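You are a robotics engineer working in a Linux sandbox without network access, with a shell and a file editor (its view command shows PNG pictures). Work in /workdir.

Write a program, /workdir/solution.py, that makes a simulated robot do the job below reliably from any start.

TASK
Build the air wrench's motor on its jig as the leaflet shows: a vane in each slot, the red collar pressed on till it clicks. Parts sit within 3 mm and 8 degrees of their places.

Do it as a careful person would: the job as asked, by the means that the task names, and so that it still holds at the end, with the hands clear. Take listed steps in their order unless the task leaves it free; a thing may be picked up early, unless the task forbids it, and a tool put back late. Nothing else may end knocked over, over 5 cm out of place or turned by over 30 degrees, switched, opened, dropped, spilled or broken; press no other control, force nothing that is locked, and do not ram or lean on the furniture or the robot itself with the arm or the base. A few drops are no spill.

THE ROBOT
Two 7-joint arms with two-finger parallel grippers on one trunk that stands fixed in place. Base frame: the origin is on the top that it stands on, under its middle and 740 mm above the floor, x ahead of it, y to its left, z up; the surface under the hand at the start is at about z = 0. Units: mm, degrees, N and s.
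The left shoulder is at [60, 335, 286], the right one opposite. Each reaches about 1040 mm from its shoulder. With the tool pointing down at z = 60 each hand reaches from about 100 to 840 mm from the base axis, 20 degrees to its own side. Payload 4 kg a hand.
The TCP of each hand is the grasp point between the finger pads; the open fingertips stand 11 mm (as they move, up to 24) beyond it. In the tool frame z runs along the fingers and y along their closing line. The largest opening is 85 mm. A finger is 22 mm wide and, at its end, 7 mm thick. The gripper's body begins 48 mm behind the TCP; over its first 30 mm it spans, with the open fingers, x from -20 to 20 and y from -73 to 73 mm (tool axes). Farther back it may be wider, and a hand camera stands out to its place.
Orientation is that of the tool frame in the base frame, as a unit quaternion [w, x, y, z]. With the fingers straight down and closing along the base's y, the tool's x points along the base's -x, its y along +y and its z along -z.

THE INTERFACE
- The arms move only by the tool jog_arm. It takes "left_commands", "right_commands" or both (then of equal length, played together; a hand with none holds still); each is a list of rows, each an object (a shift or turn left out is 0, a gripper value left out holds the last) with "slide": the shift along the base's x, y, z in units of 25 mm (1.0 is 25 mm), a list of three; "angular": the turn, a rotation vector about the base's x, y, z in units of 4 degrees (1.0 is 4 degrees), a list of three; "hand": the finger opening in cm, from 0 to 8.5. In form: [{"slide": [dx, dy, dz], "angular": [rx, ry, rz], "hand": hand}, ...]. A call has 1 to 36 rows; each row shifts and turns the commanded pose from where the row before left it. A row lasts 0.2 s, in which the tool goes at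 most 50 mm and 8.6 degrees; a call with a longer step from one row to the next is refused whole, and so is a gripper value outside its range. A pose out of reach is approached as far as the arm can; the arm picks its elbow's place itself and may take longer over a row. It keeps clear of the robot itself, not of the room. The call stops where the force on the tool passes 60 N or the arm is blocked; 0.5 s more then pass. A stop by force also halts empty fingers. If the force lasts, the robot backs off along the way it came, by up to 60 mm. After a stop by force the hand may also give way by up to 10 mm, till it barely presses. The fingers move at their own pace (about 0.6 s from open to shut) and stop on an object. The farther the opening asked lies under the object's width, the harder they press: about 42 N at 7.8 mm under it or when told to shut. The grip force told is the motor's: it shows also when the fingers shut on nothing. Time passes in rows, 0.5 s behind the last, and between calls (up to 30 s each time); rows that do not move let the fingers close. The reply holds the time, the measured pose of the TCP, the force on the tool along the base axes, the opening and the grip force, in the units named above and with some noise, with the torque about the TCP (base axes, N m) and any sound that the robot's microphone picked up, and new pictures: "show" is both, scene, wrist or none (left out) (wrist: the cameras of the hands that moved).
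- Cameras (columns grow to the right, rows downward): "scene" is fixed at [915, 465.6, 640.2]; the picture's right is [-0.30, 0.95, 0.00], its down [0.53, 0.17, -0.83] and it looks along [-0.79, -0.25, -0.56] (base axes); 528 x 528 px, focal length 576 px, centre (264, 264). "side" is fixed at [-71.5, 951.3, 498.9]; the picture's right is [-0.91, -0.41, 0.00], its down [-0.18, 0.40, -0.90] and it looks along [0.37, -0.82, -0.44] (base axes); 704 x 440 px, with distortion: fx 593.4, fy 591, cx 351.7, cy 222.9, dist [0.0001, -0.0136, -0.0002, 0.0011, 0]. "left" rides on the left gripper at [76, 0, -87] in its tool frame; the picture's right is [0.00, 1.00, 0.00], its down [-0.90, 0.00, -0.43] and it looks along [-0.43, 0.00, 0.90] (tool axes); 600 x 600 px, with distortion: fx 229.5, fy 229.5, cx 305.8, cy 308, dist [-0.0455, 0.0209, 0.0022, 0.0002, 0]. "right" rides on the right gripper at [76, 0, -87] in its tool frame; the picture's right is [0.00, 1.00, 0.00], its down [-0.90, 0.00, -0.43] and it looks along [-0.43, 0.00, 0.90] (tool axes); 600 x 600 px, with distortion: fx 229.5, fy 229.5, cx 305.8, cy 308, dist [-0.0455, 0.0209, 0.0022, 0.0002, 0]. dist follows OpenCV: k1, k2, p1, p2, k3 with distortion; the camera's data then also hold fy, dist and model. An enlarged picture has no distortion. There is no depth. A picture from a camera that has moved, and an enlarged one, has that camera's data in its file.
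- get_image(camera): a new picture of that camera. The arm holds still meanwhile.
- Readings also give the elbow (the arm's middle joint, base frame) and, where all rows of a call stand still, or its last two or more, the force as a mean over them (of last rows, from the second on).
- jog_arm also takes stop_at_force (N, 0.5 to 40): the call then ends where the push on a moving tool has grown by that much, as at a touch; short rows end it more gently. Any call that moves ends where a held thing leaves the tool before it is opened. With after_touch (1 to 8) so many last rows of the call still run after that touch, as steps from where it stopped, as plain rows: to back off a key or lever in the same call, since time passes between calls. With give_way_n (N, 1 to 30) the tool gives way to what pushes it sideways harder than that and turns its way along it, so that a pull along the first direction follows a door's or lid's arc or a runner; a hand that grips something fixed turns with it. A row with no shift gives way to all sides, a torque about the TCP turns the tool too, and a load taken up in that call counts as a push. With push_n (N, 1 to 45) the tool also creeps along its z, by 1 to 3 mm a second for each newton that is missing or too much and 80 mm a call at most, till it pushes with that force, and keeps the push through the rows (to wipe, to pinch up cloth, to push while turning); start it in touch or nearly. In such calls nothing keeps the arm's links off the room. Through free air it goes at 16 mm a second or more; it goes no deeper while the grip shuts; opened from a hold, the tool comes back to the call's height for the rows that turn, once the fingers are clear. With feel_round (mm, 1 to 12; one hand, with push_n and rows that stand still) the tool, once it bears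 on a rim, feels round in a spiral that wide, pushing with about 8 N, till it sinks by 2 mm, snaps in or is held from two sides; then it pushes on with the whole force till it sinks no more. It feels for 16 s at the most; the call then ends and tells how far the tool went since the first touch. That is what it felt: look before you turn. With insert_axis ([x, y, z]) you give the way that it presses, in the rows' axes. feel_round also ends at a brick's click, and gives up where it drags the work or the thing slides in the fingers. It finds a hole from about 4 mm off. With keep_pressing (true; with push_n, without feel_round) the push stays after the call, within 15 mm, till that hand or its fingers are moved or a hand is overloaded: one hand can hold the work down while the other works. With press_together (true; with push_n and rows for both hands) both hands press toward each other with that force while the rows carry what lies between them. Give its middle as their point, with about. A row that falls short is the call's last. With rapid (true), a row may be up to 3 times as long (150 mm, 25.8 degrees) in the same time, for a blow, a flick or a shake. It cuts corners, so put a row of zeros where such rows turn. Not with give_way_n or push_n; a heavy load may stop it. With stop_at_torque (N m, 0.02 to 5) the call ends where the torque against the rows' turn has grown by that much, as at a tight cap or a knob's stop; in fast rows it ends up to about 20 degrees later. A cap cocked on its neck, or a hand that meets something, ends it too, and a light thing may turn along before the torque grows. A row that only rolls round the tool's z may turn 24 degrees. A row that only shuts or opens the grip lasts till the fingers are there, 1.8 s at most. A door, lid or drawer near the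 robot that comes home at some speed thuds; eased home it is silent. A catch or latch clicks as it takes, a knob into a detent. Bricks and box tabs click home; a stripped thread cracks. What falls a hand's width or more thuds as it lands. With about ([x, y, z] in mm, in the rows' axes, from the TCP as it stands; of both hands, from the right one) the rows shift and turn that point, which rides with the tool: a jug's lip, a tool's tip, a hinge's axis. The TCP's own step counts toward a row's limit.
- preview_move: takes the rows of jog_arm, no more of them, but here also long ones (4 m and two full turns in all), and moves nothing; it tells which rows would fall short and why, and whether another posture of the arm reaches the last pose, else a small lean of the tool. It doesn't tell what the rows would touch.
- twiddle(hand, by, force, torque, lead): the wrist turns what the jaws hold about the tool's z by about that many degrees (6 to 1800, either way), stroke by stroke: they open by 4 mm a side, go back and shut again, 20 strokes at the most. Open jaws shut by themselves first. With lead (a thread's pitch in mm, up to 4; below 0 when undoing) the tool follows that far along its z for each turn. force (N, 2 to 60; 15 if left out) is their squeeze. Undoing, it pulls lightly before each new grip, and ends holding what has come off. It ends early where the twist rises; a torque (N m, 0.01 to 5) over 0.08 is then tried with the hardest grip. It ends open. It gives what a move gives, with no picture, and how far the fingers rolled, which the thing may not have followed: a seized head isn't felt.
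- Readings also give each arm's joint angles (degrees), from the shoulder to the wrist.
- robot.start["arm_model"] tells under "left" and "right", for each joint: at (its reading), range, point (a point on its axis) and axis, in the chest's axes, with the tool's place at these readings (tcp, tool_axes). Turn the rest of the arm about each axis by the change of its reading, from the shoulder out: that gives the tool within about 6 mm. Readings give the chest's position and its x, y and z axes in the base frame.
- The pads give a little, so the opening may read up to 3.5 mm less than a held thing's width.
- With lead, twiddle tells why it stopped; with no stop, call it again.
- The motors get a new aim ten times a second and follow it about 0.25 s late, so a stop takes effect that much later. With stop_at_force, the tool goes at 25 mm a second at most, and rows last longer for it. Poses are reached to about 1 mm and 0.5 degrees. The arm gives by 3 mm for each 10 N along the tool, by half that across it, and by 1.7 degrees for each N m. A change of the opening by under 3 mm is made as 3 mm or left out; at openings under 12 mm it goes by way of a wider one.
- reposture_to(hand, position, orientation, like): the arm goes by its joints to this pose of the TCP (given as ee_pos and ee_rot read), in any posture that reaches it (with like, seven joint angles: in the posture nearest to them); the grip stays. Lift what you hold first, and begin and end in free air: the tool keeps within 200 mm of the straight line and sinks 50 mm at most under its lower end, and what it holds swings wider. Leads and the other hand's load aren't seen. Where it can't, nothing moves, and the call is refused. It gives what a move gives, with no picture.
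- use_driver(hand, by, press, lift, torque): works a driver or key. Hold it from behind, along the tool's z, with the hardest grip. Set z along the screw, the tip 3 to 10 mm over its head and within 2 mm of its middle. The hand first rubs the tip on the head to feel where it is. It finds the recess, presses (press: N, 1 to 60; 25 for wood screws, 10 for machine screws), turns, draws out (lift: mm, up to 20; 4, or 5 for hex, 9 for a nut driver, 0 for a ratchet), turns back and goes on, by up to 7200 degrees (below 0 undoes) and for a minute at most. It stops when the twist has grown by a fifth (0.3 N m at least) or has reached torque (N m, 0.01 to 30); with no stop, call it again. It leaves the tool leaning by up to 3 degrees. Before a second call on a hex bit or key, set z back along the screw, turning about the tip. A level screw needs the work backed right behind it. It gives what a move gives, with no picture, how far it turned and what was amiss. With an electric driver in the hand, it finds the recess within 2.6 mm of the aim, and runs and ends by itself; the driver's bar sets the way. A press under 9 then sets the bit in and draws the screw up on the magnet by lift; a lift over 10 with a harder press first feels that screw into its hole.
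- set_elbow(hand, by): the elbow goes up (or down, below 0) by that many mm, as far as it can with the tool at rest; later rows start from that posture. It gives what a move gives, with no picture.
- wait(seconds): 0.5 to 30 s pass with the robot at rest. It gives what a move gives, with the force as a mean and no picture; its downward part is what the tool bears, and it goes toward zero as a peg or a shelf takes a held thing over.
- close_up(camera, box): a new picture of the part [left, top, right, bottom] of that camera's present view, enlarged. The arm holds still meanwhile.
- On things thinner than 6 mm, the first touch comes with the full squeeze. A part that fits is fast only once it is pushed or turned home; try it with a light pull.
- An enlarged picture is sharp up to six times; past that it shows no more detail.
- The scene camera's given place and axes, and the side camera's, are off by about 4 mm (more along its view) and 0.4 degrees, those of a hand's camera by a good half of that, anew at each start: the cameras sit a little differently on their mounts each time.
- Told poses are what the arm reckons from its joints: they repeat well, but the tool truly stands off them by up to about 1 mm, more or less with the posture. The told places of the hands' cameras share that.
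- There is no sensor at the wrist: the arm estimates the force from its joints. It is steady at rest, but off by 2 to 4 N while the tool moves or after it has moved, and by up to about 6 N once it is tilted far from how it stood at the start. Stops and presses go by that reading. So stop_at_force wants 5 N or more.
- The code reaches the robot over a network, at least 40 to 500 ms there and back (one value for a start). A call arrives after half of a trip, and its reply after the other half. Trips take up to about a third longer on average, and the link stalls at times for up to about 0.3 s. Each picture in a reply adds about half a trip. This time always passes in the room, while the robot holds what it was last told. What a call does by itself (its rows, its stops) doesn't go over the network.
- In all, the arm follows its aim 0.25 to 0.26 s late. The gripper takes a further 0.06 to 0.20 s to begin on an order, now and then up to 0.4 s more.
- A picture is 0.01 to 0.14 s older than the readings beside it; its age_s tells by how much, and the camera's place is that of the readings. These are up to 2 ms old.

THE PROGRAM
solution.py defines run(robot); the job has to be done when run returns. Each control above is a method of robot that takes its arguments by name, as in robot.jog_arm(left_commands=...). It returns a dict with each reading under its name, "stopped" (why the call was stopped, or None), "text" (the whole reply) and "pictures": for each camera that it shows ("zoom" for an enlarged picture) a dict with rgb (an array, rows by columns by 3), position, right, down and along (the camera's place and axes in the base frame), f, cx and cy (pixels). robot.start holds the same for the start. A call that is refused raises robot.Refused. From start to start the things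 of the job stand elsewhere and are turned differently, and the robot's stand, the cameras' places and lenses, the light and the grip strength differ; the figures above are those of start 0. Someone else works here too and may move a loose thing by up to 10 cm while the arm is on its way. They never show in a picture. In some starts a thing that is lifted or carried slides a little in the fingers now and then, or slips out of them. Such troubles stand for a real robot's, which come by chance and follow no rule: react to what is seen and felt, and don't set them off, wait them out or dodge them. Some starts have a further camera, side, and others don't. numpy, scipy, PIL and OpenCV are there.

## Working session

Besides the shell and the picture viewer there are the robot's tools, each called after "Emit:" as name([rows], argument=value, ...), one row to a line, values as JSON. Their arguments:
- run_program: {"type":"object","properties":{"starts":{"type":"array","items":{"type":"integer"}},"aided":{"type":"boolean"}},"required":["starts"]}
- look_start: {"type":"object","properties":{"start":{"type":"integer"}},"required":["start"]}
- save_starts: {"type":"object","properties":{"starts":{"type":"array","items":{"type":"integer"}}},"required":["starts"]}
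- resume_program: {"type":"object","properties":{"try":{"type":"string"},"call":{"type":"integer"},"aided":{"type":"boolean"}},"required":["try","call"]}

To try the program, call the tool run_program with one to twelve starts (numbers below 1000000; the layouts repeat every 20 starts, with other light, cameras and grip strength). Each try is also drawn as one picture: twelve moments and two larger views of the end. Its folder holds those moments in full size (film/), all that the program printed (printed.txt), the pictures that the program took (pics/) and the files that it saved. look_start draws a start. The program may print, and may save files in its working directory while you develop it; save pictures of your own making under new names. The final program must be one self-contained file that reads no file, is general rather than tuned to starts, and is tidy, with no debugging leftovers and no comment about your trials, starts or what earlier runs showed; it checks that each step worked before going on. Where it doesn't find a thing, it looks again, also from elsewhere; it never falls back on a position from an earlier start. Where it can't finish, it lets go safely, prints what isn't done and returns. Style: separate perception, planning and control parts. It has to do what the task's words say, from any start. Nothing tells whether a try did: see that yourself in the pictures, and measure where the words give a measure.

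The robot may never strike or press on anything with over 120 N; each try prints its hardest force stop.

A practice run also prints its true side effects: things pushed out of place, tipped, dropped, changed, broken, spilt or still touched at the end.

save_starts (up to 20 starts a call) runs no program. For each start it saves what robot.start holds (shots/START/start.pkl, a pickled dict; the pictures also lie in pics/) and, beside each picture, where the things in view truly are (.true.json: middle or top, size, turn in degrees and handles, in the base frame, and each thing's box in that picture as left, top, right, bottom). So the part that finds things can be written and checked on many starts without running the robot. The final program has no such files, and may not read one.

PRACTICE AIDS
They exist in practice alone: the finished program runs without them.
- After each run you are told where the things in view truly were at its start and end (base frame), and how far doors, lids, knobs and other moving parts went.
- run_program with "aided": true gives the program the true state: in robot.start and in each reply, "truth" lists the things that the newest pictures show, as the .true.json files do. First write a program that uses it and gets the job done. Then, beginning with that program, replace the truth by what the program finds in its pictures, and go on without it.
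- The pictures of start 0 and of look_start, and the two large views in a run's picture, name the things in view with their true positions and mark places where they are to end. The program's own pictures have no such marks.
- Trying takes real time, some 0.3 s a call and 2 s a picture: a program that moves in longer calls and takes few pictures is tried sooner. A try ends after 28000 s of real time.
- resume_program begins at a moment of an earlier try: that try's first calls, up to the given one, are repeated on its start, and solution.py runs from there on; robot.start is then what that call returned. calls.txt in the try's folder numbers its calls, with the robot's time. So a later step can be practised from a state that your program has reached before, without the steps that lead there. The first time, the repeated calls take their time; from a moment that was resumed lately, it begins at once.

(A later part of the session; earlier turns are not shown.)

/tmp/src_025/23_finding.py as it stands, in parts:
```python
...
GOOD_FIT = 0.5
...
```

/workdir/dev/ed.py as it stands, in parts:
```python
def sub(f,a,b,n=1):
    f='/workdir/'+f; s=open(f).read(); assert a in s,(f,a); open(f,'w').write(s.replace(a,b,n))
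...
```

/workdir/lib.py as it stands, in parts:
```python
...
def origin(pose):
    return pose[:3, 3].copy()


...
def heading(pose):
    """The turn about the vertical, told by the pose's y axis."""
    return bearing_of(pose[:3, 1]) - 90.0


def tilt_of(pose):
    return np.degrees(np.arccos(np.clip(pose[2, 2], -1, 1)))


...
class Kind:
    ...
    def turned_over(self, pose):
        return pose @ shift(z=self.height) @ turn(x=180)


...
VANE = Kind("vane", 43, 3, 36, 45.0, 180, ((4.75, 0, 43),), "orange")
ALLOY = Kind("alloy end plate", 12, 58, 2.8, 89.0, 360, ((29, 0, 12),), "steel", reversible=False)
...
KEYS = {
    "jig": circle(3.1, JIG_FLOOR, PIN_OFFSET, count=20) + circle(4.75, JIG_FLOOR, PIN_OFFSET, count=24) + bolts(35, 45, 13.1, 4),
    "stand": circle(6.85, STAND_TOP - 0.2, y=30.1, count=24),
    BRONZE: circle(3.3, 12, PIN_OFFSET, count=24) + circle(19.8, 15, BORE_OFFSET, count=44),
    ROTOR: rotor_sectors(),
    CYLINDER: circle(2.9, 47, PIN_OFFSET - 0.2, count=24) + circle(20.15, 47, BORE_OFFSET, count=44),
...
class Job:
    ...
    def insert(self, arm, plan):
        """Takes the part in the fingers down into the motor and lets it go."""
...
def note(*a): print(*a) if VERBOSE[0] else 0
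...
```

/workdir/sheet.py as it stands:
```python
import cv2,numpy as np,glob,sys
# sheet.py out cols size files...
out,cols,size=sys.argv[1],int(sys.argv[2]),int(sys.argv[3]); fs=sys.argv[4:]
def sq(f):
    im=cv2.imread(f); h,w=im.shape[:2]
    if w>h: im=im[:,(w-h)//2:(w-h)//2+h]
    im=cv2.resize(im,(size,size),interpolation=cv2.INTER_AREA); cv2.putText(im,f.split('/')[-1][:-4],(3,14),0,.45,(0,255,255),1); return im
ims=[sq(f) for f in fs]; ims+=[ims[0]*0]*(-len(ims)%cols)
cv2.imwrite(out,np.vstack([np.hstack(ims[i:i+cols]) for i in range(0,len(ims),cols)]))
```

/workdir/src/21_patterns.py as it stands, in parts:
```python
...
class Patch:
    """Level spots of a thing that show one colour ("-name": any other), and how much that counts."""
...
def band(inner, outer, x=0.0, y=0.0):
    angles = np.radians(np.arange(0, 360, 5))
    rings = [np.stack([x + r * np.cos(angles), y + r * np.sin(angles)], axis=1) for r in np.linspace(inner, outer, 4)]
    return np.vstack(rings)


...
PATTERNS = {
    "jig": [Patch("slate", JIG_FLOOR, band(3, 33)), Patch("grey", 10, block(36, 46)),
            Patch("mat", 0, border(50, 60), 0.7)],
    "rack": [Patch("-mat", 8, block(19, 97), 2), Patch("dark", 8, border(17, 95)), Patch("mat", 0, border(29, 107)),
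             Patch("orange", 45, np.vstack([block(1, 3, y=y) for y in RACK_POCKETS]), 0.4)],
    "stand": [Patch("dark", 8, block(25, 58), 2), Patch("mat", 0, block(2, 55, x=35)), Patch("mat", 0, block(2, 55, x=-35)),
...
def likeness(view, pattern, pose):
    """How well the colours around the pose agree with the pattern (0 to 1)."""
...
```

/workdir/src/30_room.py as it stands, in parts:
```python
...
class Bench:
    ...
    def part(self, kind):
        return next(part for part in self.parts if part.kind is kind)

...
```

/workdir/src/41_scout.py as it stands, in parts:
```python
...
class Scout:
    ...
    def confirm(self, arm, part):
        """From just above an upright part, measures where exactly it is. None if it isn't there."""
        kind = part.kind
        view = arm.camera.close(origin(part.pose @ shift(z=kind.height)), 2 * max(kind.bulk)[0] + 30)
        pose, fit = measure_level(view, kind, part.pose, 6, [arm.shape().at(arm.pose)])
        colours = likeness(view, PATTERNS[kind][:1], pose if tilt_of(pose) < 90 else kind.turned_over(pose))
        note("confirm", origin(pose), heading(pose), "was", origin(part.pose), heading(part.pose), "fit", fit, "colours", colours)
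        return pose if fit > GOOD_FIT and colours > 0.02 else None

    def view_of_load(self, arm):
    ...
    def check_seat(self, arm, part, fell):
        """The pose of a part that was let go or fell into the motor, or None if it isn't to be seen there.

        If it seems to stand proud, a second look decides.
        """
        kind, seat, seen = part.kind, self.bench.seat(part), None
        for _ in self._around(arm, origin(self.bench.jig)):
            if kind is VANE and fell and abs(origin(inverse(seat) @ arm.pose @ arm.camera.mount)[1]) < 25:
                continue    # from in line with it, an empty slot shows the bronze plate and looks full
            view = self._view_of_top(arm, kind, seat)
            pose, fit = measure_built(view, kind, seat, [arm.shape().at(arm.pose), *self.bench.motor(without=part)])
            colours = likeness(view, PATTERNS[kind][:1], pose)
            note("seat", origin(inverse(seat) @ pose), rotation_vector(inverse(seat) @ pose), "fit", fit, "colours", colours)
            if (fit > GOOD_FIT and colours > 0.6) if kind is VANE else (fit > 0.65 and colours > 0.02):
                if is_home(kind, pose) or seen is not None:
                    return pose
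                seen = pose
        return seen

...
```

```bash
cd /workdir && grep -B1 "^confirm.*colours 0.0[0-9]\?$" runs/070_start157/log.txt | cut -c1-120; grep -H -B1 "^seat.*colours 0.08" runs/0{66,68,70,71,76,77}_*/log.txt | cut -c1-150; grep -H -B1 "^confirm.*colours 0.15" runs/0{66,68,70,71,76,77}_*/log.txt | cut -c1-150; cat src/21_patterns.py src/23_finding.py
```

```text
  #345 close_up ['pics/389_zoom.png']
confirm [103.97  13.58   0.  ] -257.93 was [104.91  14.     0.  ] -257.51 fit 0.83 colours 0.0
--
  #356 close_up ['pics/401_zoom.png']
confirm [103.98  13.82   0.  ] -257.94 was [103.86  13.34   0.  ] -257.64 fit 0.77 colours 0.08
runs/077_start168/log.txt-  #199 close_up ['pics/235_zoom.png']
runs/077_start168/log.txt:seat [ 0.19 -0.35  0.62] [ 0.1  -0.37 -0.07] fit 1.0 colours 0.08
runs/070_start141/log.txt-  #359 close_up ['pics/400_zoom.png']
runs/070_start141/log.txt:confirm [ 289.46 -256.1     0.  ] -96.15 was [ 289.92 -255.51    0.  ] -96.32 fit 0.89 colours 0.15


# ======================================================================================
# Perception: rough places, from colours
# ======================================================================================

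@dataclass
class Patch:
    """Level spots of a thing that show one colour ("-name": any other), and how much that counts."""
    colour: str
    z: float
    spots: np.ndarray
    weight: float = 1.0


def band(inner, outer, x=0.0, y=0.0):
    angles = np.radians(np.arange(0, 360, 5))
    rings = [np.stack([x + r * np.cos(angles), y + r * np.sin(angles)], axis=1) for r in np.linspace(inner, outer, 4)]
    return np.vstack(rings)


def block(half_x, half_y, x=0.0, y=0.0):
    xs, ys = (np.linspace(-half, half, int(np.clip(half, 3, 40))) for half in (half_x, half_y))
    return np.array([(x + i, y + j) for i in xs for j in ys])


def border(half_x, half_y, half_width=2.0):
    sides = np.vstack([block(half_width, half_y, x=half_x), block(half_x, half_width, y=half_y)])
    return np.vstack([sides, -sides])


LEAFLET_WIDTH, LEAFLET_HEIGHT, LEAFLET_DEPTH = 420.0, 265.0, 193.0

# The leaflet's origin is the middle of its foot, and it leans back along its x.
PATTERNS = {
    "jig": [Patch("slate", JIG_FLOOR, band(3, 33)), Patch("grey", 10, block(36, 46)),
            Patch("mat", 0, border(50, 60), 0.7)],
    "rack": [Patch("-mat", 8, block(19, 97), 2), Patch("dark", 8, border(17, 95)), Patch("mat", 0, border(29, 107)),
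             Patch("orange", 45, np.vstack([block(1, 3, y=y) for y in RACK_POCKETS]), 0.4)],
    "stand": [Patch("dark", 8, block(25, 58), 2), Patch("mat", 0, block(2, 55, x=35)), Patch("mat", 0, block(2, 55, x=-35)),
              Patch("mat", 0, block(22, 2, y=68), 0.5), Patch("mat", 0, block(22, 2, y=-68), 0.5),
              Patch("-orange", 40, block(15, 60), 4)],
    "leaflet": [Patch("paper", 8, block(3, 205, x=6)), Patch("mat", 0, block(3, 205, x=-7)),
                Patch("mat", 0, np.vstack([block(6, 12, x=4, y=y) for y in (-228, 228)]), 0.5)],
    DOWEL: [Patch("grey", 92, band(0, 1.2)), Patch("-bright", 92, band(1.9, 2.4), 0.5), Patch("-bright", 92, band(3, 5))],
    BRONZE: [Patch("orange", 13, band(10, 26)), Patch("-orange", 13, band(35, 40), 0.5), Patch("mat", 0, band(33, 38), 0.3)],
    ROTOR: [Patch("grey", ROTOR_SHOULDER, band(8, 15)), Patch("bright", ROTOR_SHOULDER, band(8, 15), 0.3),
            Patch("grey", 80, band(0, 3.5), 0.5), Patch("-grey", ROTOR_SHOULDER, band(20, 26), 1.5),
            Patch("mat", 0, band(22, 28), 0.3)],
    CYLINDER: [Patch("dark", 47, band(24, 27), 2), Patch("-dark", 47, band(32, 37)), Patch("-grey", 0, band(0, 14), 0.5),
               Patch("mat", 0, band(33, 38), 0.5)],
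    VANE: [Patch("orange", 43, block(4.2, 0.9)), Patch("-orange", 43, border(6.2, 2.7, 0.4), 0.7)],
    ALLOY: [Patch("bright", 12, band(18, 26)), Patch("grey", 12, band(18, 26)), Patch("-bright", 12, band(33, 38), 2),
            Patch("mat", 0, band(33, 38), 0.5)],
    BEARING: [Patch("blue", 8, band(8.7, 10.7), 0.5), Patch("-blue", 8, band(0, 4), 0.5), Patch("mat", 0, band(18, 23), 0.7)],
    COLLAR: [Patch("red", 9, band(7.5, 10)), Patch("-red", 9, band(17, 22)), Patch("mat", 0, band(16, 21), 0.7)],
}


def likeness(view, pattern, pose):
    """How well the colours around the pose agree with the pattern (0 to 1)."""
    score = 1.0
    for patch in pattern:
        pixels = view.project(moved(pose, np.column_stack([patch.spots, np.full(len(patch.spots), patch.z)])))
        share = View.sample(view.colours[patch.colour.lstrip("-")], pixels).mean()
        score *= float(np.clip(1 - share if patch.colour[0] == "-" else share, 0, 1)) ** patch.weight
    return score


class Map:
    """Pictures redrawn as a plan of part of the bench, in which patterns are looked for."""

    def __init__(self, views, middle, half, cell=2.0, unseen=0.0):
        self.views, self.cell, self.unseen = views, cell, unseen
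        ticks = [middle[k] + np.arange(-half[k], half[k] + cell / 2, cell) for k in (0, 1)]
        self.grid = np.stack(np.meshgrid(*ticks), axis=-1)
        self._levels, self._layers = {}, {}

    def _level(self, z):
        """For each view: where it shows the cells at this height, and how well."""
        if z not in self._levels:
            points = np.dstack([self.grid, np.full(self.grid.shape[:2], z)])
            self._levels[z] = []
            for view in self.views:
                pixels = view.project(points)
                rays = points - origin(view.pose)
                steepness = -rays[..., 2] / np.linalg.norm(rays, axis=-1)
                visible = view.shows(pixels) & (rays @ view.pose[:3, 2] > 0) & (steepness > 0.45)
                self._levels[z].append((pixels, visible * View.sample(view.open, pixels) * steepness ** 4))
        return self._levels[z]

    def layer(self, colour, z):
        if (colour, z) not in self._layers:
            total, weight = 1e-3 * self.unseen, 1e-3
            for view, (pixels, quality) in zip(self.views, self._level(z)):
                value = View.sample(view.colours[colour.lstrip("-")], pixels)
                total = total + quality * (1 - value if colour[0] == "-" else value)
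                weight = weight + quality
            self._layers[colour, z] = (total / weight).astype(np.float32)
        return self._layers[colour, z]

    def _mean(self, patch, yaw, base):
        cos, sin, _ = direction(yaw)
        cells = np.round(patch.spots @ [[cos, sin], [-sin, cos]] / self.cell).astype(int)
        reach = abs(cells).max()
        kernel = np.zeros((2 * reach + 1, 2 * reach + 1), np.float32)
        np.add.at(kernel, (cells[:, 1] + reach, cells[:, 0] + reach), 1.0 / len(cells))
        return cv2.filter2D(self.layer(patch.colour, base + patch.z), -1, kernel, borderType=cv2.BORDER_CONSTANT)

    def find(self, pattern, yaws=(0,), base=0.0, allowed=None, count=1, spacing=25.0):
        """The best places for a pattern that stands at height base, as (score, pose), best first."""
        best, best_yaw = np.zeros(self.grid.shape[:2]), np.zeros(self.grid.shape[:2])
        for yaw in yaws:
            score = np.prod([np.clip(self._mean(patch, yaw, base), 0, 1) ** patch.weight for patch in pattern], axis=0)
            best_yaw[score > best] = yaw
            best = np.maximum(best, score)
        if allowed is not None:
            best = best * allowed(self.grid)
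        best = cv2.GaussianBlur(best, (0, 0), 0.8)
        places = []
        for _ in range(count):
            at = np.unravel_index(best.argmax(), best.shape)
            places.append((float(best[at]), upright([*self.grid[at], base], best_yaw[at])))
            best = best * (np.linalg.norm(self.grid - self.grid[at], axis=-1) > spacing)
        return places


# ======================================================================================
# Perception: from hunches in a wide picture to things recognised in an enlarged one
# ======================================================================================

EITHER_WAY = np.r_[-9:10:1.5, 171:190:1.5]


@dataclass
class Hunch:
    """A place where the colours suggest a thing that stands upright: a fixture's name or a kind of part."""
    thing: object
    pose: np.ndarray
    score: float = 0.0

    @property
    def shape(self):
        return (FIXTURE_SHAPES.get(self.thing) or part_shape(self.thing)).at(self.pose)


def hunches(plan, thing, known, square_to=None):
    """The likeliest places for the thing on a map, clear of the known shapes, best first.

    A fixture stands square to the heading square_to, if that is given.
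    """
    def allowed(grid):
        coarse = grid[::4, ::4]
        points = np.column_stack([coarse.reshape(-1, 2), np.full(coarse[..., 0].size, 4.0)])
        free = np.min([shape.distances(points) for shape in known], axis=0).reshape(coarse.shape[:2]) > 3
        return np.repeat(np.repeat(free, 4, axis=0), 4, axis=1)[:grid.shape[0], :grid.shape[1]]

    yaws = (0,) if thing not in FIXTURE_SHAPES else range(0, 180, 5) if square_to is None else (square_to, square_to + 90)
    return [Hunch(thing, pose, score) for score, pose in plan.find(PATTERNS[thing], yaws, allowed=allowed, count=2, spacing=40)]


def recognise(view, hunch, screens=()):
    """The thing's exact pose if the enlarged picture bears the hunch out, else None."""
    thing = hunch.thing
    turns = EITHER_WAY if thing in FIXTURE_SHAPES else any_turns(thing)
    pose, fit = measure_jig(view, hunch.pose, turns, screens) if thing == "jig" else measure(view, thing, hunch.pose, 10, turns, screens)
    pose = upright([*origin(pose)[:2], 0], heading(pose))
    colours = likeness(view, PATTERNS[thing], pose)
    note("recognise", getattr(thing, "name", thing), round(hunch.score, 3), origin(hunch.pose), origin(pose), round(heading(pose)), "fit", round(fit, 2), "colours", round(colours, 3))
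    return pose if fit > GOOD_FIT and colours > max(0.05, 0.32 - hunch.score) else None
```

```bash
cd /workdir && python3 sheet.py v/a.png 4 300 runs/070_start157/pics/{389,401}_zoom.png runs/077_start168/pics/235_zoom.png runs/070_start141/pics/400_zoom.png; grep "^recognise alloy" runs/070_start157/log.txt | cut -c1-170; python3 dev/recog_stats.py 2>&1 | tail -15 | cut -c1-200
```

```text
recognise alloy end plate 0.72 [103.99  12.74   0.  ] [104.91  14.     0.  ] -258 fit 0.86 colours 0.73
recognise alloy end plate 0.92 [103.81  14.27   0.  ] [103.86  13.34   0.  ] -258 fit 0.96 colours 0.78
('rack', True) 84 lowest score [0.51 0.54 0.55 0.56] fit [0.67 0.68 0.68 0.68] col [0.72 0.75 0.75 0.76 0.86]
('rotor', False) 119 [(0.41, 0.45, 0.37, '066_start158'), (0.34, 0.42, 0.35, '066_start158'), (0.32, 0.38, 0.35, '056_start18'), (0.33, 0.35, 0.33, '037_start18')]
('rotor', True) 84 lowest score [0.06 0.07 0.09 0.12] fit [0.57 0.63 0.64 0.66] col [0.02 0.04 0.1  0.1  0.16]
('stand', False) 3 [(0.11, 0.13, 0.1, '036_start12'), (0.1, 0.09, 0.1, '036_start12'), (0.11, 0.06, 0.08, '036_start12')]
('stand', True) 90 lowest score [0.34 0.34 0.35 0.35] fit [0.42 0.46 0.58 0.58] col [0.37 0.38 0.39 0.39 0.42]

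alloy end plate [(0.34, 0.84, 0.15, 'start6'), (0.34, 0.8, 0.26, 'start6'), (0.79, 0.79, 0.28, 'start145'), (0.29, 0.68, 0.33, 'start163')]
bearing []
bronze end plate [(0.29, 0.99, 0.25, 'start12'), (0.28, 1.0, 0.22, 'start12'), (0.26, 1.0, 0.23, 'start12'), (0.19, 1.0, 0.28, 'start156'), (0.1, 1.0, 0.2, 'start157'), (0.24, 0.99, 0.27, 'start146')]
collar [(0.18, 0.47, 0.63, 'start6')]
cylinder [(0.38, 0.54, 0.35, 'start5'), (0.3, 0.65, 0.39, 'start7'), (0.17, 0.7, 0.42, 'start8'), (0.37, 0.5, 0.54, 'start9'), (0.38, 0.61, 0.36, 'start9'), (0.2, 0.81, 0.04, 'start10'), (0.23, 0.61, 
jig []
rack []
rotor [(0.18, 0.69, 0.04, 'start2'), (0.07, 0.66, 0.1, 'start2'), (0.21, 0.68, 0.02, 'start2'), (0.12, 0.57, 0.1, 'start2'), (0.56, 0.68, 0.44, 'start17'), (0.06, 0.7, 0.18, 'start142'), (0.29, 0.64, 
stand [(0.34, 0.62, 0.39, 'start10')]
```

View /workdir/v/a.png

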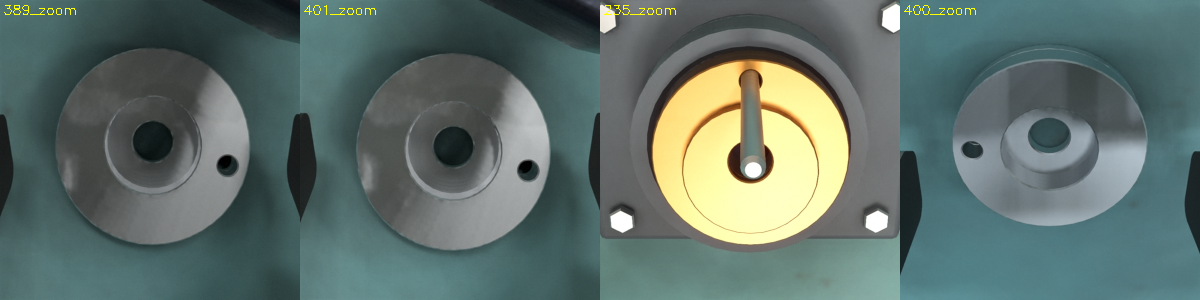

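```bash
cd /workdir && python3 - <<'E'
import sys; sys.path.insert(0,'dev')
from ed import *
sub('src/21_patterns.py','''    ALLOY: [Patch("bright", 12, band(18, 26)), Patch("grey", 12, band(18, 26)),''','''    ALLOY: [Patch("grey", 12, band(18, 26)), Patch("bright", 12, band(18, 26)),''')
open('src/23_finding.py','a').write('''

def looks_like(view, kind, pose, fit):
    """Whether the colour of its top bears a part's fit out. Glare may wash that out, so a close fit of many edges will do too."""
    level = pose if tilt_of(pose) < 90 else kind.turned_over(pose)
    return (fit > 0.85 and kind in KEYS) or likeness(view, PATTERNS[kind][:1], level) > 0.02
''')
sub('src/41_scout.py','''        colours = likeness(view, PATTERNS[kind][:1], pose if tilt_of(pose) < 90 else kind.turned_over(pose))
        note("confirm", origin(pose), heading(pose), "was", origin(part.pose), heading(part.pose), "fit", fit, "colours", colours)
        return pose if fit > GOOD_FIT and colours > 0.02 else None
''','''        note("confirm", origin(pose), heading(pose), "was", origin(part.pose), heading(part.pose), "fit", fit, "colours", likeness(view, PATTERNS[kind][:1], pose))
        return pose if fit > GOOD_FIT and looks_like(view, kind, pose, fit) else None
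''')
sub('src/41_scout.py','''            if (fit > GOOD_FIT and colours > 0.6) if kind is VANE else (fit > 0.65 and colours > 0.02):''',
'''            if (fit > GOOD_FIT and colours > 0.6) if kind is VANE else (fit > 0.65 and looks_like(view, kind, pose, fit)):''')
E
python3 build.py spy; cat src/11_shapes.py src/24_fallen.py src/30_room.py
```

```text
class Shape:
    """Boxes and cylinders, with points on their edges, for telling how near two things come."""

    def __init__(self, frames, halves, rounds, outlines):
        self.frames, self.halves, self.rounds, self.outlines = frames, halves, rounds, outlines
        self.points = np.vstack(outlines)

    def __add__(self, other):
        return Shape(np.vstack([self.frames, other.frames]), np.vstack([self.halves, other.halves]),
                     np.hstack([self.rounds, other.rounds]), self.outlines + other.outlines)

    def at(self, pose):
        return Shape(pose @ self.frames, self.halves, self.rounds, [moved(pose, each) for each in self.outlines])

    def distances(self, points):
        """From each point to the shape; below 0 inside it."""
        local = abs((points[None] - self.frames[:, None, :3, 3]) @ self.frames[:, :3, :3])
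        local[self.rounds, :, :2] = np.linalg.norm(local[self.rounds, :, :2], axis=-1, keepdims=True) * [1, 0]
        excess = local - self.halves[:, None]
        return (np.linalg.norm(np.maximum(excess, 0), axis=-1) + np.minimum(excess.max(axis=-1), 0)).min(axis=0)

    def ranges(self, eye, rays):
        """How far each ray from the eye runs till it meets the shape; infinite if it doesn't."""
        starts = (eye - self.frames[:, None, :3, 3]) @ self.frames[:, :3, :3]
        ways = rays @ self.frames[:, :3, :3] + 1e-9
        middle, half = -starts / ways, self.halves[:, None] / abs(ways)
        a, b = (ways * ways)[..., :2].sum(-1), (starts * ways)[..., :2].sum(-1)
        square = b * b - a * ((starts * starts)[..., :2].sum(-1) - self.halves[:, :1] ** 2)
        middle[self.rounds, :, :2] = (-b / a)[self.rounds, :, None]
        half[self.rounds, :, :2] = (np.sign(square) * np.sqrt(abs(square)) / a)[self.rounds, :, None]
        near, far = (middle - half).max(-1), (middle + half).min(-1)
        return np.where((0 < near) & (near < far), near, np.inf).min(axis=0)

    @cached_property
    def bottom(self):
        return self.points[:, 2].min()

    @cached_property
    def ball(self):
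        middle = self.points.mean(axis=0)
        return middle, np.linalg.norm(self.points - middle, axis=1).max()

    def gaps(self, things, far=20.0):
        """The distance to each of the things, told exactly up to far."""
        gaps = self.distances(np.array([thing.ball[0] for thing in things])) - [thing.ball[1] for thing in things]
        for k in np.flatnonzero(gaps < far):
            gaps[k] = min(self.distances(things[k].points).min(), things[k].distances(self.points).min())
        return np.minimum(gaps, far)


def box(x, y, z):
    """A box, given by its extent along each axis."""
    spans = np.sort(np.array([x, y, z], float), axis=1)
    edges = []
    for axis in range(3):
        ticks = list(spans)
        ticks[axis] = np.linspace(*spans[axis], int(np.clip(np.ptp(spans[axis]) / 15, 2, 12)))
        edges.append(np.stack(np.meshgrid(*ticks), axis=-1).reshape(-1, 3))
    return Shape(shift(*spans.mean(axis=1))[None], np.ptp(spans, axis=1)[None] / 2, np.array([False]),
                 [np.unique(np.vstack(edges), axis=0)])


def post(radius, bottom, top):
    rims = [radius * direction(angle) + [0, 0, z] for angle in range(0, 360, 15 if radius > 8 else 45)
            for z in (bottom, (bottom + top) / 2, top)]
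    return Shape(shift(z=(bottom + top) / 2)[None], np.array([[radius, radius, (top - bottom) / 2]]),
                 np.array([True]), [np.array(rims)])


def joined(shapes):
    return sum(shapes[1:], shapes[0])


FINGER_HALF_WIDTH = 11.0
WRIST_BEHIND = 309.5
CAMERA_BEHIND = 76.0
CAMERA_PLACE = (CAMERA_BEHIND, 0.0, -87.0)


def tip_reach(opening):
    """How far the fingertips stand beyond the TCP: they swing on links of fixed length."""
    return np.sqrt(57.15 ** 2 - (opening / 2 - 4.9) ** 2) - 32.5


WRIST_SHAPE = (box((54, 98), (-23, 23), (-112, -65)) + box((-61, 60), (-25, 25), (-122, -84))    # the camera and its bracket
               + post(46, -WRIST_BEHIND - 45, -78))


@lru_cache(maxsize=None)
def gripper_shape(opening):
    """The gripper, in the tool frame."""
    inner, tip, pad = opening / 2, tip_reach(opening), (-FINGER_HALF_WIDTH, FINGER_HALF_WIDTH)
    finger = (box(pad, (inner, inner + 7), (tip - 5, tip)) + box(pad, (inner, inner + 13), (tip - 35, tip - 5))
              + box((-16, 16), (inner, inner + 31), (-48, tip - 35)))
    return finger + finger.at(turn(z=180)) + box((-20, 20), (-73, 73), (-78, -48))


@lru_cache(maxsize=None)
def hand_shape(opening):
    return gripper_shape(opening) + WRIST_SHAPE


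@lru_cache(maxsize=None)
def part_shape(kind, padding=0.0):
    if kind is VANE:
        half_x, half_y = kind.bulk[0][0] + padding, kind.width / 2 + padding
        return box((-half_x, half_x), (-half_y, half_y), (0, kind.height + padding))
    return joined([post(radius + padding, bottom, top + padding) for radius, bottom, top in kind.bulk])


# ======================================================================================
# Perception: parts that have fallen, and may lie or lean anyhow
# ======================================================================================

class Evidence:
    """What a picture says for and against a part being there, given the scenery that is known.

    The scenery is a list of shapes, each with the colour that it shows.
    """

    def __init__(self, view, kind, scenery, cells=150):
        self.view, self.kind, self.stride = view, kind, len(view.rgb) / cells
        eye, ticks = origin(view.pose), (np.arange(cells) + 0.5) * self.stride
        rays = view.rays(np.stack(np.meshgrid(ticks, ticks), axis=-1).reshape(-1, 2))
        ranges = np.array([shape.ranges(eye, rays) for shape, _ in scenery] + [eye[2] / np.maximum(-rays[:, 2], 0.05)])
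        behind = np.array([colour for _, colour in scenery] + ["mat"])[ranges.argmin(axis=0)].reshape(cells, cells)
        self.ranges = ranges.min(axis=0).reshape(cells, cells).astype(np.float32)
        self.hits = eye + self.ranges[..., None] * rays.reshape(cells, cells, 3)

        def shown(colour):
            return cv2.resize(view.colours[colour], (cells, cells), interpolation=cv2.INTER_AREA)

        self.expected = np.max([cv2.dilate(np.float32(behind == colour), np.ones((5, 5))) * shown(colour)
                                for colour in np.unique(behind)], axis=0)
        like = shown(kind.colour)
        self.votes = np.maximum(like - self.expected, 0) - (1 - like)    # from -1 (against) to 1 (for)

    def suspects(self):
        """The places of blobs that nothing known accounts for and that could be the part, likeliest first."""
        count, labels = cv2.connectedComponents(cv2.morphologyEx(np.uint8(self.votes > 0.2), cv2.MORPH_CLOSE, np.ones((3, 3))))
        depths = (self.hits - origin(self.view.pose)) @ self.view.pose[:3, 2]
        areas = (self.stride / self.view.focal[0]) ** 2 * depths ** 3 / self.ranges
        found = []
        for blob in (labels == label for label in range(1, count)):
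            size = areas[blob].sum() / outside_of(self.kind)[2]
            if 0.12 < size < 4 and np.median(self.ranges[blob]) < 1.47 * self.view.pose[2, 3]:
                inner, outer = (cv2.dilate(np.uint8(blob), np.ones((span, span))) for span in (5, 9))
                if self.expected[outer > inner].mean() > 0.7:
                    found.append((abs(np.log(size)), np.median(self.hits[blob], axis=0)))
        return [place for _, place in sorted(found, key=lambda each: each[0])]

    def votes_at(self, points, blur):
        """The votes for these points, spread over blur mm, and whether the camera sees the points."""
        sigma = blur * self.view.pixels_per_mm(points.reshape(-1, 3)[0]) / self.stride
        pixels, votes = self.view.project(points), cv2.dilate(self.votes, np.ones((2 * int(0.7 * sigma) + 1,) * 2))
        layers = View.sample(np.dstack([cv2.GaussianBlur(votes, (0, 0), sigma), self.ranges]), pixels / self.stride)
        seen = np.linalg.norm(points - origin(self.view.pose), axis=-1) < layers[..., 1] + 3
        return layers[..., 0], seen & self.view.shows(pixels)

    def weigh(self, spots, normals, blur):
        """For each way that the part might lie: the votes within its silhouette, and how much of that is seen."""
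        toward = origin(self.view.pose) - spots.mean(axis=1)
        facing = np.maximum(np.einsum("npk,nk->np", normals, toward / np.linalg.norm(toward, axis=1, keepdims=True)), 0)
        votes, seen = self.votes_at(spots, blur)
        return (facing * seen * votes).mean(axis=1), (facing * seen).mean(axis=1)

    def overflow(self, pose):
        """The share of a band around the part's silhouette that looks like the part, too."""
        size, silhouettes = np.ones(2) * 3 * self.view.pixels_per_mm(origin(pose)) / self.stride, np.zeros(self.votes.shape, np.uint8)
        for outline in part_shape(self.kind).at(pose).outlines:
            cv2.fillConvexPoly(silhouettes, cv2.convexHull(np.int32(self.view.project(outline) / self.stride)), 1)
        inner, outer = (cv2.dilate(silhouettes, np.ones(np.int32(span * size) | 1)) for span in (1.3, 3.3))
        return float(np.mean(self.votes[outer > inner] > 0.2)) if inner.any() else 0.0


@lru_cache(maxsize=None)
def outside_of(kind, count=300):
    """Spots all over a part's outside (from its middle), the normals there, and the mean area of its silhouette."""
    shape = part_shape(kind)
    low, high = shape.points.min(axis=0), shape.points.max(axis=0)
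    spots = np.random.default_rng(0).uniform(low, high, (40000, 3))
    skin = (abs(shape.distances(spots) + 0.25) < 0.25) & (np.hypot(spots[:, 0], spots[:, 1]) >= SHAFT_RADIUS * kind.flat)
    spots = spots[skin][np.argsort(spots[skin, 2])][np.linspace(0, skin.sum() - 1, count).astype(int)]
    normals = np.stack([shape.distances(spots + 0.01 * axis) - shape.distances(spots) for axis in np.eye(3)], axis=1) / 0.01
    return spots - [0, 0, kind.height / 2], normals, skin.mean() * np.prod(high - low) / 0.5 / 4


def breed(evidence, kind, middles, turns, patience, rng):
    """The best pose that can be bred from these, with its votes and with how much of it is seen.

    The best poses of each round are shaken, ever more gently, to give the next. So that none wins by
    hiding, being seen counts for itself at first, and the longer the greater the patience.
    """
    spots, normals, _ = outside_of(kind)
    size, count = np.linalg.norm(spots, axis=1).max(), 900
    for shake in np.geomspace(5.0, 0.25, 16):
        matrices = turns.as_matrix().transpose(0, 2, 1)
        offsets = spots @ matrices
        middles[:, 2] = np.maximum(middles[:, 2], 0.2 - offsets[..., 2].min(axis=1))
        weighed = [each.weigh(offsets + middles[:, None], normals @ matrices, max(0.5, shake / 2)) for each in evidence]
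        votes, seen = np.sum(weighed, axis=0)
        best = np.argsort(-votes - min(0.9, patience * shake) * seen)[:40]
        pose = screw([*middles[best[0]], *turns[best[0]].as_rotvec(degrees=True)]) @ shift(z=-kind.height / 2)
        parents = rng.choice(best, count)
        vigour = shake * rng.uniform(0.2, 1.0, (count, 1)) ** 2
        lengthwise = kind.height / 6 * rng.normal(size=(count, 1)) * (rng.random((count, 1)) < 0.15)    # an end may be hidden
        middles = middles[parents] + vigour * rng.normal(size=(count, 3)) + lengthwise * matrices[parents, 2]
        spin = vigour * rng.normal(size=(count, 3)) / [size, size, max(kind.bulk)[0]] * 2
        flip = np.outer(rng.random(count) < 0.1 * (not kind.reversible), [np.pi, 0, 0])
        turns = turns[parents] * Rotation.from_rotvec(spin) * Rotation.from_rotvec(flip)
    return pose, votes[best[0]], seen[best[0]]


def find_fallen(evidence, kind, around):
    """The part's pose near this place that agrees best with all the evidence, and how well (0 to 1)."""
    rng, size, blur = np.random.default_rng(0), part_shape(kind).ball[1], np.sqrt(outside_of(kind)[2]) / 4
    cloud = around + rng.uniform(-1, 1, (60000, 3)) * [size + 20, size + 20, size + 45]
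    cloud = cloud[cloud[:, 2] > 0]
    shares = [np.where(seen, (votes + 1) / 2, 0.1) for votes, seen in (each.votes_at(cloud, blur) for each in evidence)]
    middles = cloud[rng.choice(np.argsort(-np.prod(shares, axis=0))[:60], 5000)]
    anyhow = rng.normal(size=(len(middles), 4))
    standing = anyhow * [0.03, 0.03, 1, 1]    # it may have dropped back into a hole
    pose, votes, seen = max((breed(evidence, kind, middles.copy(), Rotation.from_quat(turns), patience, rng)
                             for turns, patience in ((anyhow, 0.5), (standing, 0.12))), key=lambda each: each[1])
    return pose, votes / (seen + 0.03) - max(each.overflow(pose) for each in evidence)


def squared(kind, pose):
    """The pose turned about the part's axis till its y, or a vane's x if that is nearer, is level."""
    roll = -bearing_of([pose[2, 0], -pose[2, 1]])
    return pose @ turn(z=wrapped(roll, 90 if kind is VANE else 180))


def find_standing(views, kind, middle, solids):
    """The part's pose if its edges show, from several sides, that it stands level about this middle. Else None."""
    below = [outline for solid in solids for outline in solid.outlines
             if np.all((outline.min(axis=0) < middle)[:2] & (middle < outline.max(axis=0))[:2])]
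    floor = min([0.0] + [outline[:, 2].max() for outline in below], key=lambda top: abs(top + kind.height / 2 - middle[2]))
    found = [measure_level(view, kind, upright([*middle[:2], floor]), 10, solids) for view in views]
    poses = [pose for pose, fit in sorted(found, key=lambda each: (tilt_of(each[0]) > 90, -each[1])) if fit > GOOD_FIT]
    middles = np.array([kind.middle(pose) for pose in poses])
    if len(poses) < 2 or length(np.ptp(middles, axis=0)) > 3.5:
        return None
    return shift(*(middles.mean(axis=0) - middles[0])) @ poses[0]


def find_planted(views, hole):
    """The dowel's pose if it stands or leans in the hole with this mouth, else None.

    Its flanks mirror the mat, so its top has to be seen from two sides.
    """
    lines = []
    for view in views:
        pose, fit = measure(view, DOWEL, upright(hole - [0, 0, 8]), 18, (0,))
        if fit > GOOD_FIT and likeness(view, PATTERNS[DOWEL], pose) > 0.05:
            lines.append((origin(view.pose), view.rays(view.project(moved(pose, [[0, 0, DOWEL.height]])))[0]))
    for some in (some for count in range(len(lines), 1, -1) for some in combinations(lines, count)):
        across = np.vstack([np.eye(3) - np.outer(ray, ray) for _, ray in some])
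        eyes = np.concatenate([eye - eye @ ray * ray for eye, ray in some])
        top = np.linalg.lstsq(across, eyes, rcond=None)[0]
        if length(across @ top - eyes) < 1.5 and 0 < DOWEL.height - length(top - hole) < 19:
            return screw([*top, *np.degrees(np.cross([0, 0, 1], top - hole) / length(top - hole))]) @ shift(z=-DOWEL.height)
    return None


def find_seal(views, around):
    """The pose of a bearing that lies or leans near this point, from its blue seal alone. None if there is none."""
    blues = [np.argwhere(cv2.erode(view.colours["blue"], np.ones((5, 5))) > 0.9)[::20, ::-1] + 0.5 for view in views]
    bundles = [(origin(view.pose), view.rays(pixels)) for view, pixels in zip(views, blues) if len(pixels) > 20]
    if len(bundles) < 2:
        return None

    def errors(values):
        to_seal = inverse(screw([*values, 0]))
        lines = [(moved(to_seal, eye), rays @ to_seal[:3, :3].T) for eye, rays in bundles]
        return np.linalg.norm(np.vstack([eye - eye[2] / rays[:, 2:] * rays for eye, rays in lines]), axis=1) - SEAL_RADIUS

    fit = min((least_squares(errors, [*around, *(25 * direction(angle)[:2])], loss="soft_l1") for angle in range(0, 360, 90)),
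              key=lambda each: each.cost)
    return screw([*fit.x, 0]) @ shift(z=-BEARING.height) if np.median(abs(fit.fun)) < 1.3 else None


END_FOR_END = shift(z=ROTOR_STUB + ROTOR_SHOULDER) @ turn(x=180)    # swaps the rotor's ends and leaves its body in place


def stripes(views, rotor):
    """How much contrast all the views show where a rotor in this pose has its splines."""
    splines = moved(rotor, list(product(range(-4, 5), range(-4, 5), range(73, 79))))
    return min(View.sample(view.tones, view.project(splines)).std(axis=0).sum() for view in views)


def settled(kind, pose, views, solids):
    """Makes the most of a pose that silhouettes gave: which way up the part is, and what it rests on."""
    if kind is ROTOR:
        pose = max(pose, pose @ END_FOR_END, key=lambda each: stripes(views, each))
    elif tilt_of(pose) > 90:
        pose = kind.turned_over(pose)
    middle, lean = kind.middle(pose), tilt_of(pose)
    if lean < 6:
        pose = upright(middle, heading(pose)) @ shift(z=-kind.height / 2)
    else:
        pose = squared(kind, pose)
        if abs(lean - 90) < 5:
            level = np.cross(pose[:3, 2], [0, 0, 1])
            pose = shift(*middle) @ turn(*((lean - 90) * level / length(level))) @ shift(*-middle) @ pose
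    bottom = part_shape(kind).at(pose).bottom
    tops = [0.0] + [outline[:, 2].max() for solid, gap in zip(solids, part_shape(kind).at(pose).gaps(solids))
                    for outline in solid.outlines if gap < 2.5 and abs(wrapped(lean, 90)) < 6]
    tops += [POCKET_FLOOR] * int(lean < 6 and kind in (DOWEL, VANE))
    lift = min((top - bottom for top in tops), key=abs)
    pose = raised(pose, lift * (abs(lift) < 2.8))
    if kind in (BRONZE, ALLOY):
        found, fit = max((measure(view, kind, pose, 4, any_turns(kind), solids) for view in views), key=lambda each: each[1])
        return found if fit > GOOD_FIT else kind.turned_over(pose)
    return pose


# ======================================================================================
# Planning: the room that things take
# ======================================================================================

POLE_SHAPE = post(52, 0, 70) + box((-114, 74), (-32, 32), (0, 110)) + post(34, 0, 900)
ARM_BASE_SHAPE = post(58, 0, 360)
LEAFLET_SPAN = (-LEAFLET_WIDTH / 2 - 12, LEAFLET_WIDTH / 2 + 12)
LEAFLET_SHAPE = (box((-12, 60), LEAFLET_SPAN, (0, 340)).at(turn(y=np.degrees(np.arctan2(LEAFLET_DEPTH, LEAFLET_HEIGHT))))
                 + box((70, LEAFLET_DEPTH + 12), LEAFLET_SPAN, (0, 100)))    # the sheet and its prop
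WALL_SHAPE = box((0, 100), (-900, 900), (0, 415))


def bolt_heads(x, y, top, radius):
    return joined([post(radius, 0, top).at(shift(i * x, j * y)) for i in (-1, 1) for j in (-1, 1)])


BOLT_SHAPES = {"jig": bolt_heads(35, 45, 13.2, 4.8), "rack": bolt_heads(16.3, 94.5, 7, 3.2), "stand": bolt_heads(22.1, 56.1, 8.8, 3.4)}
FIXTURE_SHAPES = {
    "jig": box((-44, 44), (-54, 54), (0, 10)) + post(36.2, 0, JIG_RIM),
    "rack": box((-22, 22), (-100, 100), (0, 5)) + box((-12, 12), (-90, 90), (0, RACK_TOP)),
    "stand": box((-28, 28), (-62, 62), (0, 6.5)) + box((-18, 18), (-50, 50), (0, STAND_TOP)),
}


@dataclass(eq=False)
class Part:
    kind: Kind
    angle: float = 0.0          # its turn in the built motor
    pose: np.ndarray = None     # None while it isn't known where it is
    inserted: bool = False      # it has been let go into the motor
    built: bool = False         # it has been found to sit right there

    @property
    def fallen(self):
        return tilt_of(self.pose) > 3


class Bench:
    """What is known about the things on the bench."""

    def __init__(self, shoulders):
        self.fixtures = {}
        self.parts = ([Part(kind) for kind in (DOWEL, BRONZE)] + [Part(ROTOR, SLOT_ANGLES[0] % ROTOR.period), Part(CYLINDER)]
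                      + [Part(VANE, angle) for angle in SLOT_ANGLES] + [Part(kind) for kind in (ALLOY, BEARING, COLLAR)])
        self.robot = [POLE_SHAPE] + [ARM_BASE_SHAPE.at(shift(x, y)) for x, y, _ in shoulders]

    @property
    def jig(self):
        return self.fixtures["jig"]

    def part(self, kind):
        return next(part for part in self.parts if part.kind is kind)

    def seat(self, part):
        """The part's pose in the built motor."""
        out = {DOWEL: PIN_OFFSET, VANE: VANE_RADIUS}.get(part.kind, 0.0)
        return self.jig @ turn(z=part.angle) @ shift(x=out, z=part.kind.seat)

    def mark(self, name):
        """For the jig or a feature of the motor, the part that it belongs to and the pose that it should have."""
        part = None if name == "jig" else self.part({"shaft": ROTOR, "plate": BRONZE}.get(name, name))
        return part, self.jig if part is None else self.seat(part)

    def off_seat(self, part, pose):
        """How far to the side of the part's seat this pose is."""
        return length((origin(pose) - origin(self.seat(part)))[:2])

    def enter(self, thing, pose):
        """Notes where a thing has been found."""
        if thing not in FIXTURE_SHAPES:
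            next(part for part in self.parts if part.kind is thing and part.pose is None).pose = pose
            return
        self.fixtures[thing] = pose
        kind, pockets = {"rack": (VANE, RACK_POCKETS), "stand": (DOWEL, (STAND_POCKET,))}.get(thing, (None, ()))
        poses = sorted((pose @ shift(y=y, z=POCKET_FLOOR) @ turn(z=90) for y in pockets), key=lambda each: apart(each, self.jig))
        for part, pocket in zip([part for part in self.parts if part.kind is kind], poses):
            part.pose = pocket

    def turn_rotor(self, by):
        """Notes that the rotor has taken its vanes round by a whole number of slots."""
        vanes = [part for part in self.parts if part.kind is VANE]
        filled = [wrapped(vane.angle + by) for vane in vanes if vane.inserted]
        for vane, angle in zip(vanes, filled + [angle for angle in SLOT_ANGLES if angle not in filled]):
            vane.angle = angle
            vane.pose = self.seat(vane) if vane.inserted else vane.pose

    def motor(self, without=None):
        """The shapes of the parts that are built in and stick out."""
        return [part_shape(part.kind).at(self.seat(part)) for part in self.parts
                if part.built and part is not without and part.kind is not VANE]

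    def surroundings(self):
        """The shapes of the robot's trunk, the leaflet and the wall behind it."""
        if "leaflet" not in self.fixtures:
            return self.robot
        leaflet = self.fixtures["leaflet"]
        wall = upright(origin(leaflet @ shift(x=LEAFLET_DEPTH)), heading(self.jig))
        return self.robot + [LEAFLET_SHAPE.at(leaflet), WALL_SHAPE.at(wall)]

    def holders(self):
        """The shapes of the jig, the rack and the stand."""
        return [shape.at(self.fixtures[name]) for name, shape in FIXTURE_SHAPES.items() if name in self.fixtures]

    def things(self, without=None):
        """The shapes of all that stands on the bench; those of loose parts with some room to spare."""
        return self.surroundings() + self.holders() + self.motor(without) + [
            part_shape(part.kind, 2.5).at(part.pose) for part in self.parts
            if part is not without and not part.built and part.pose is not None]

    def scenery(self):
        """All the known shapes, each with the colour that it shows; small things come with a seam around them."""
        seen = [(shape.at(self.fixtures[name] @ shift(z=0.5)), "steel") for name, shape in BOLT_SHAPES.items() if name in self.fixtures]
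        seen += [(shape, "dull") for shape in self.holders()]
        seen += [(post(5.5, 0, JIG_RIM + 0.5).at(self.jig @ shift(x=PIN_OFFSET)), "any")]
        seen += [(part_shape(part.kind, 1.5 * (part.kind is VANE)).at(part.pose), part.kind.colour)
                 for part in self.parts if part.pose is not None]
        return seen + [(shape, "any") for shape in self.surroundings()]
```

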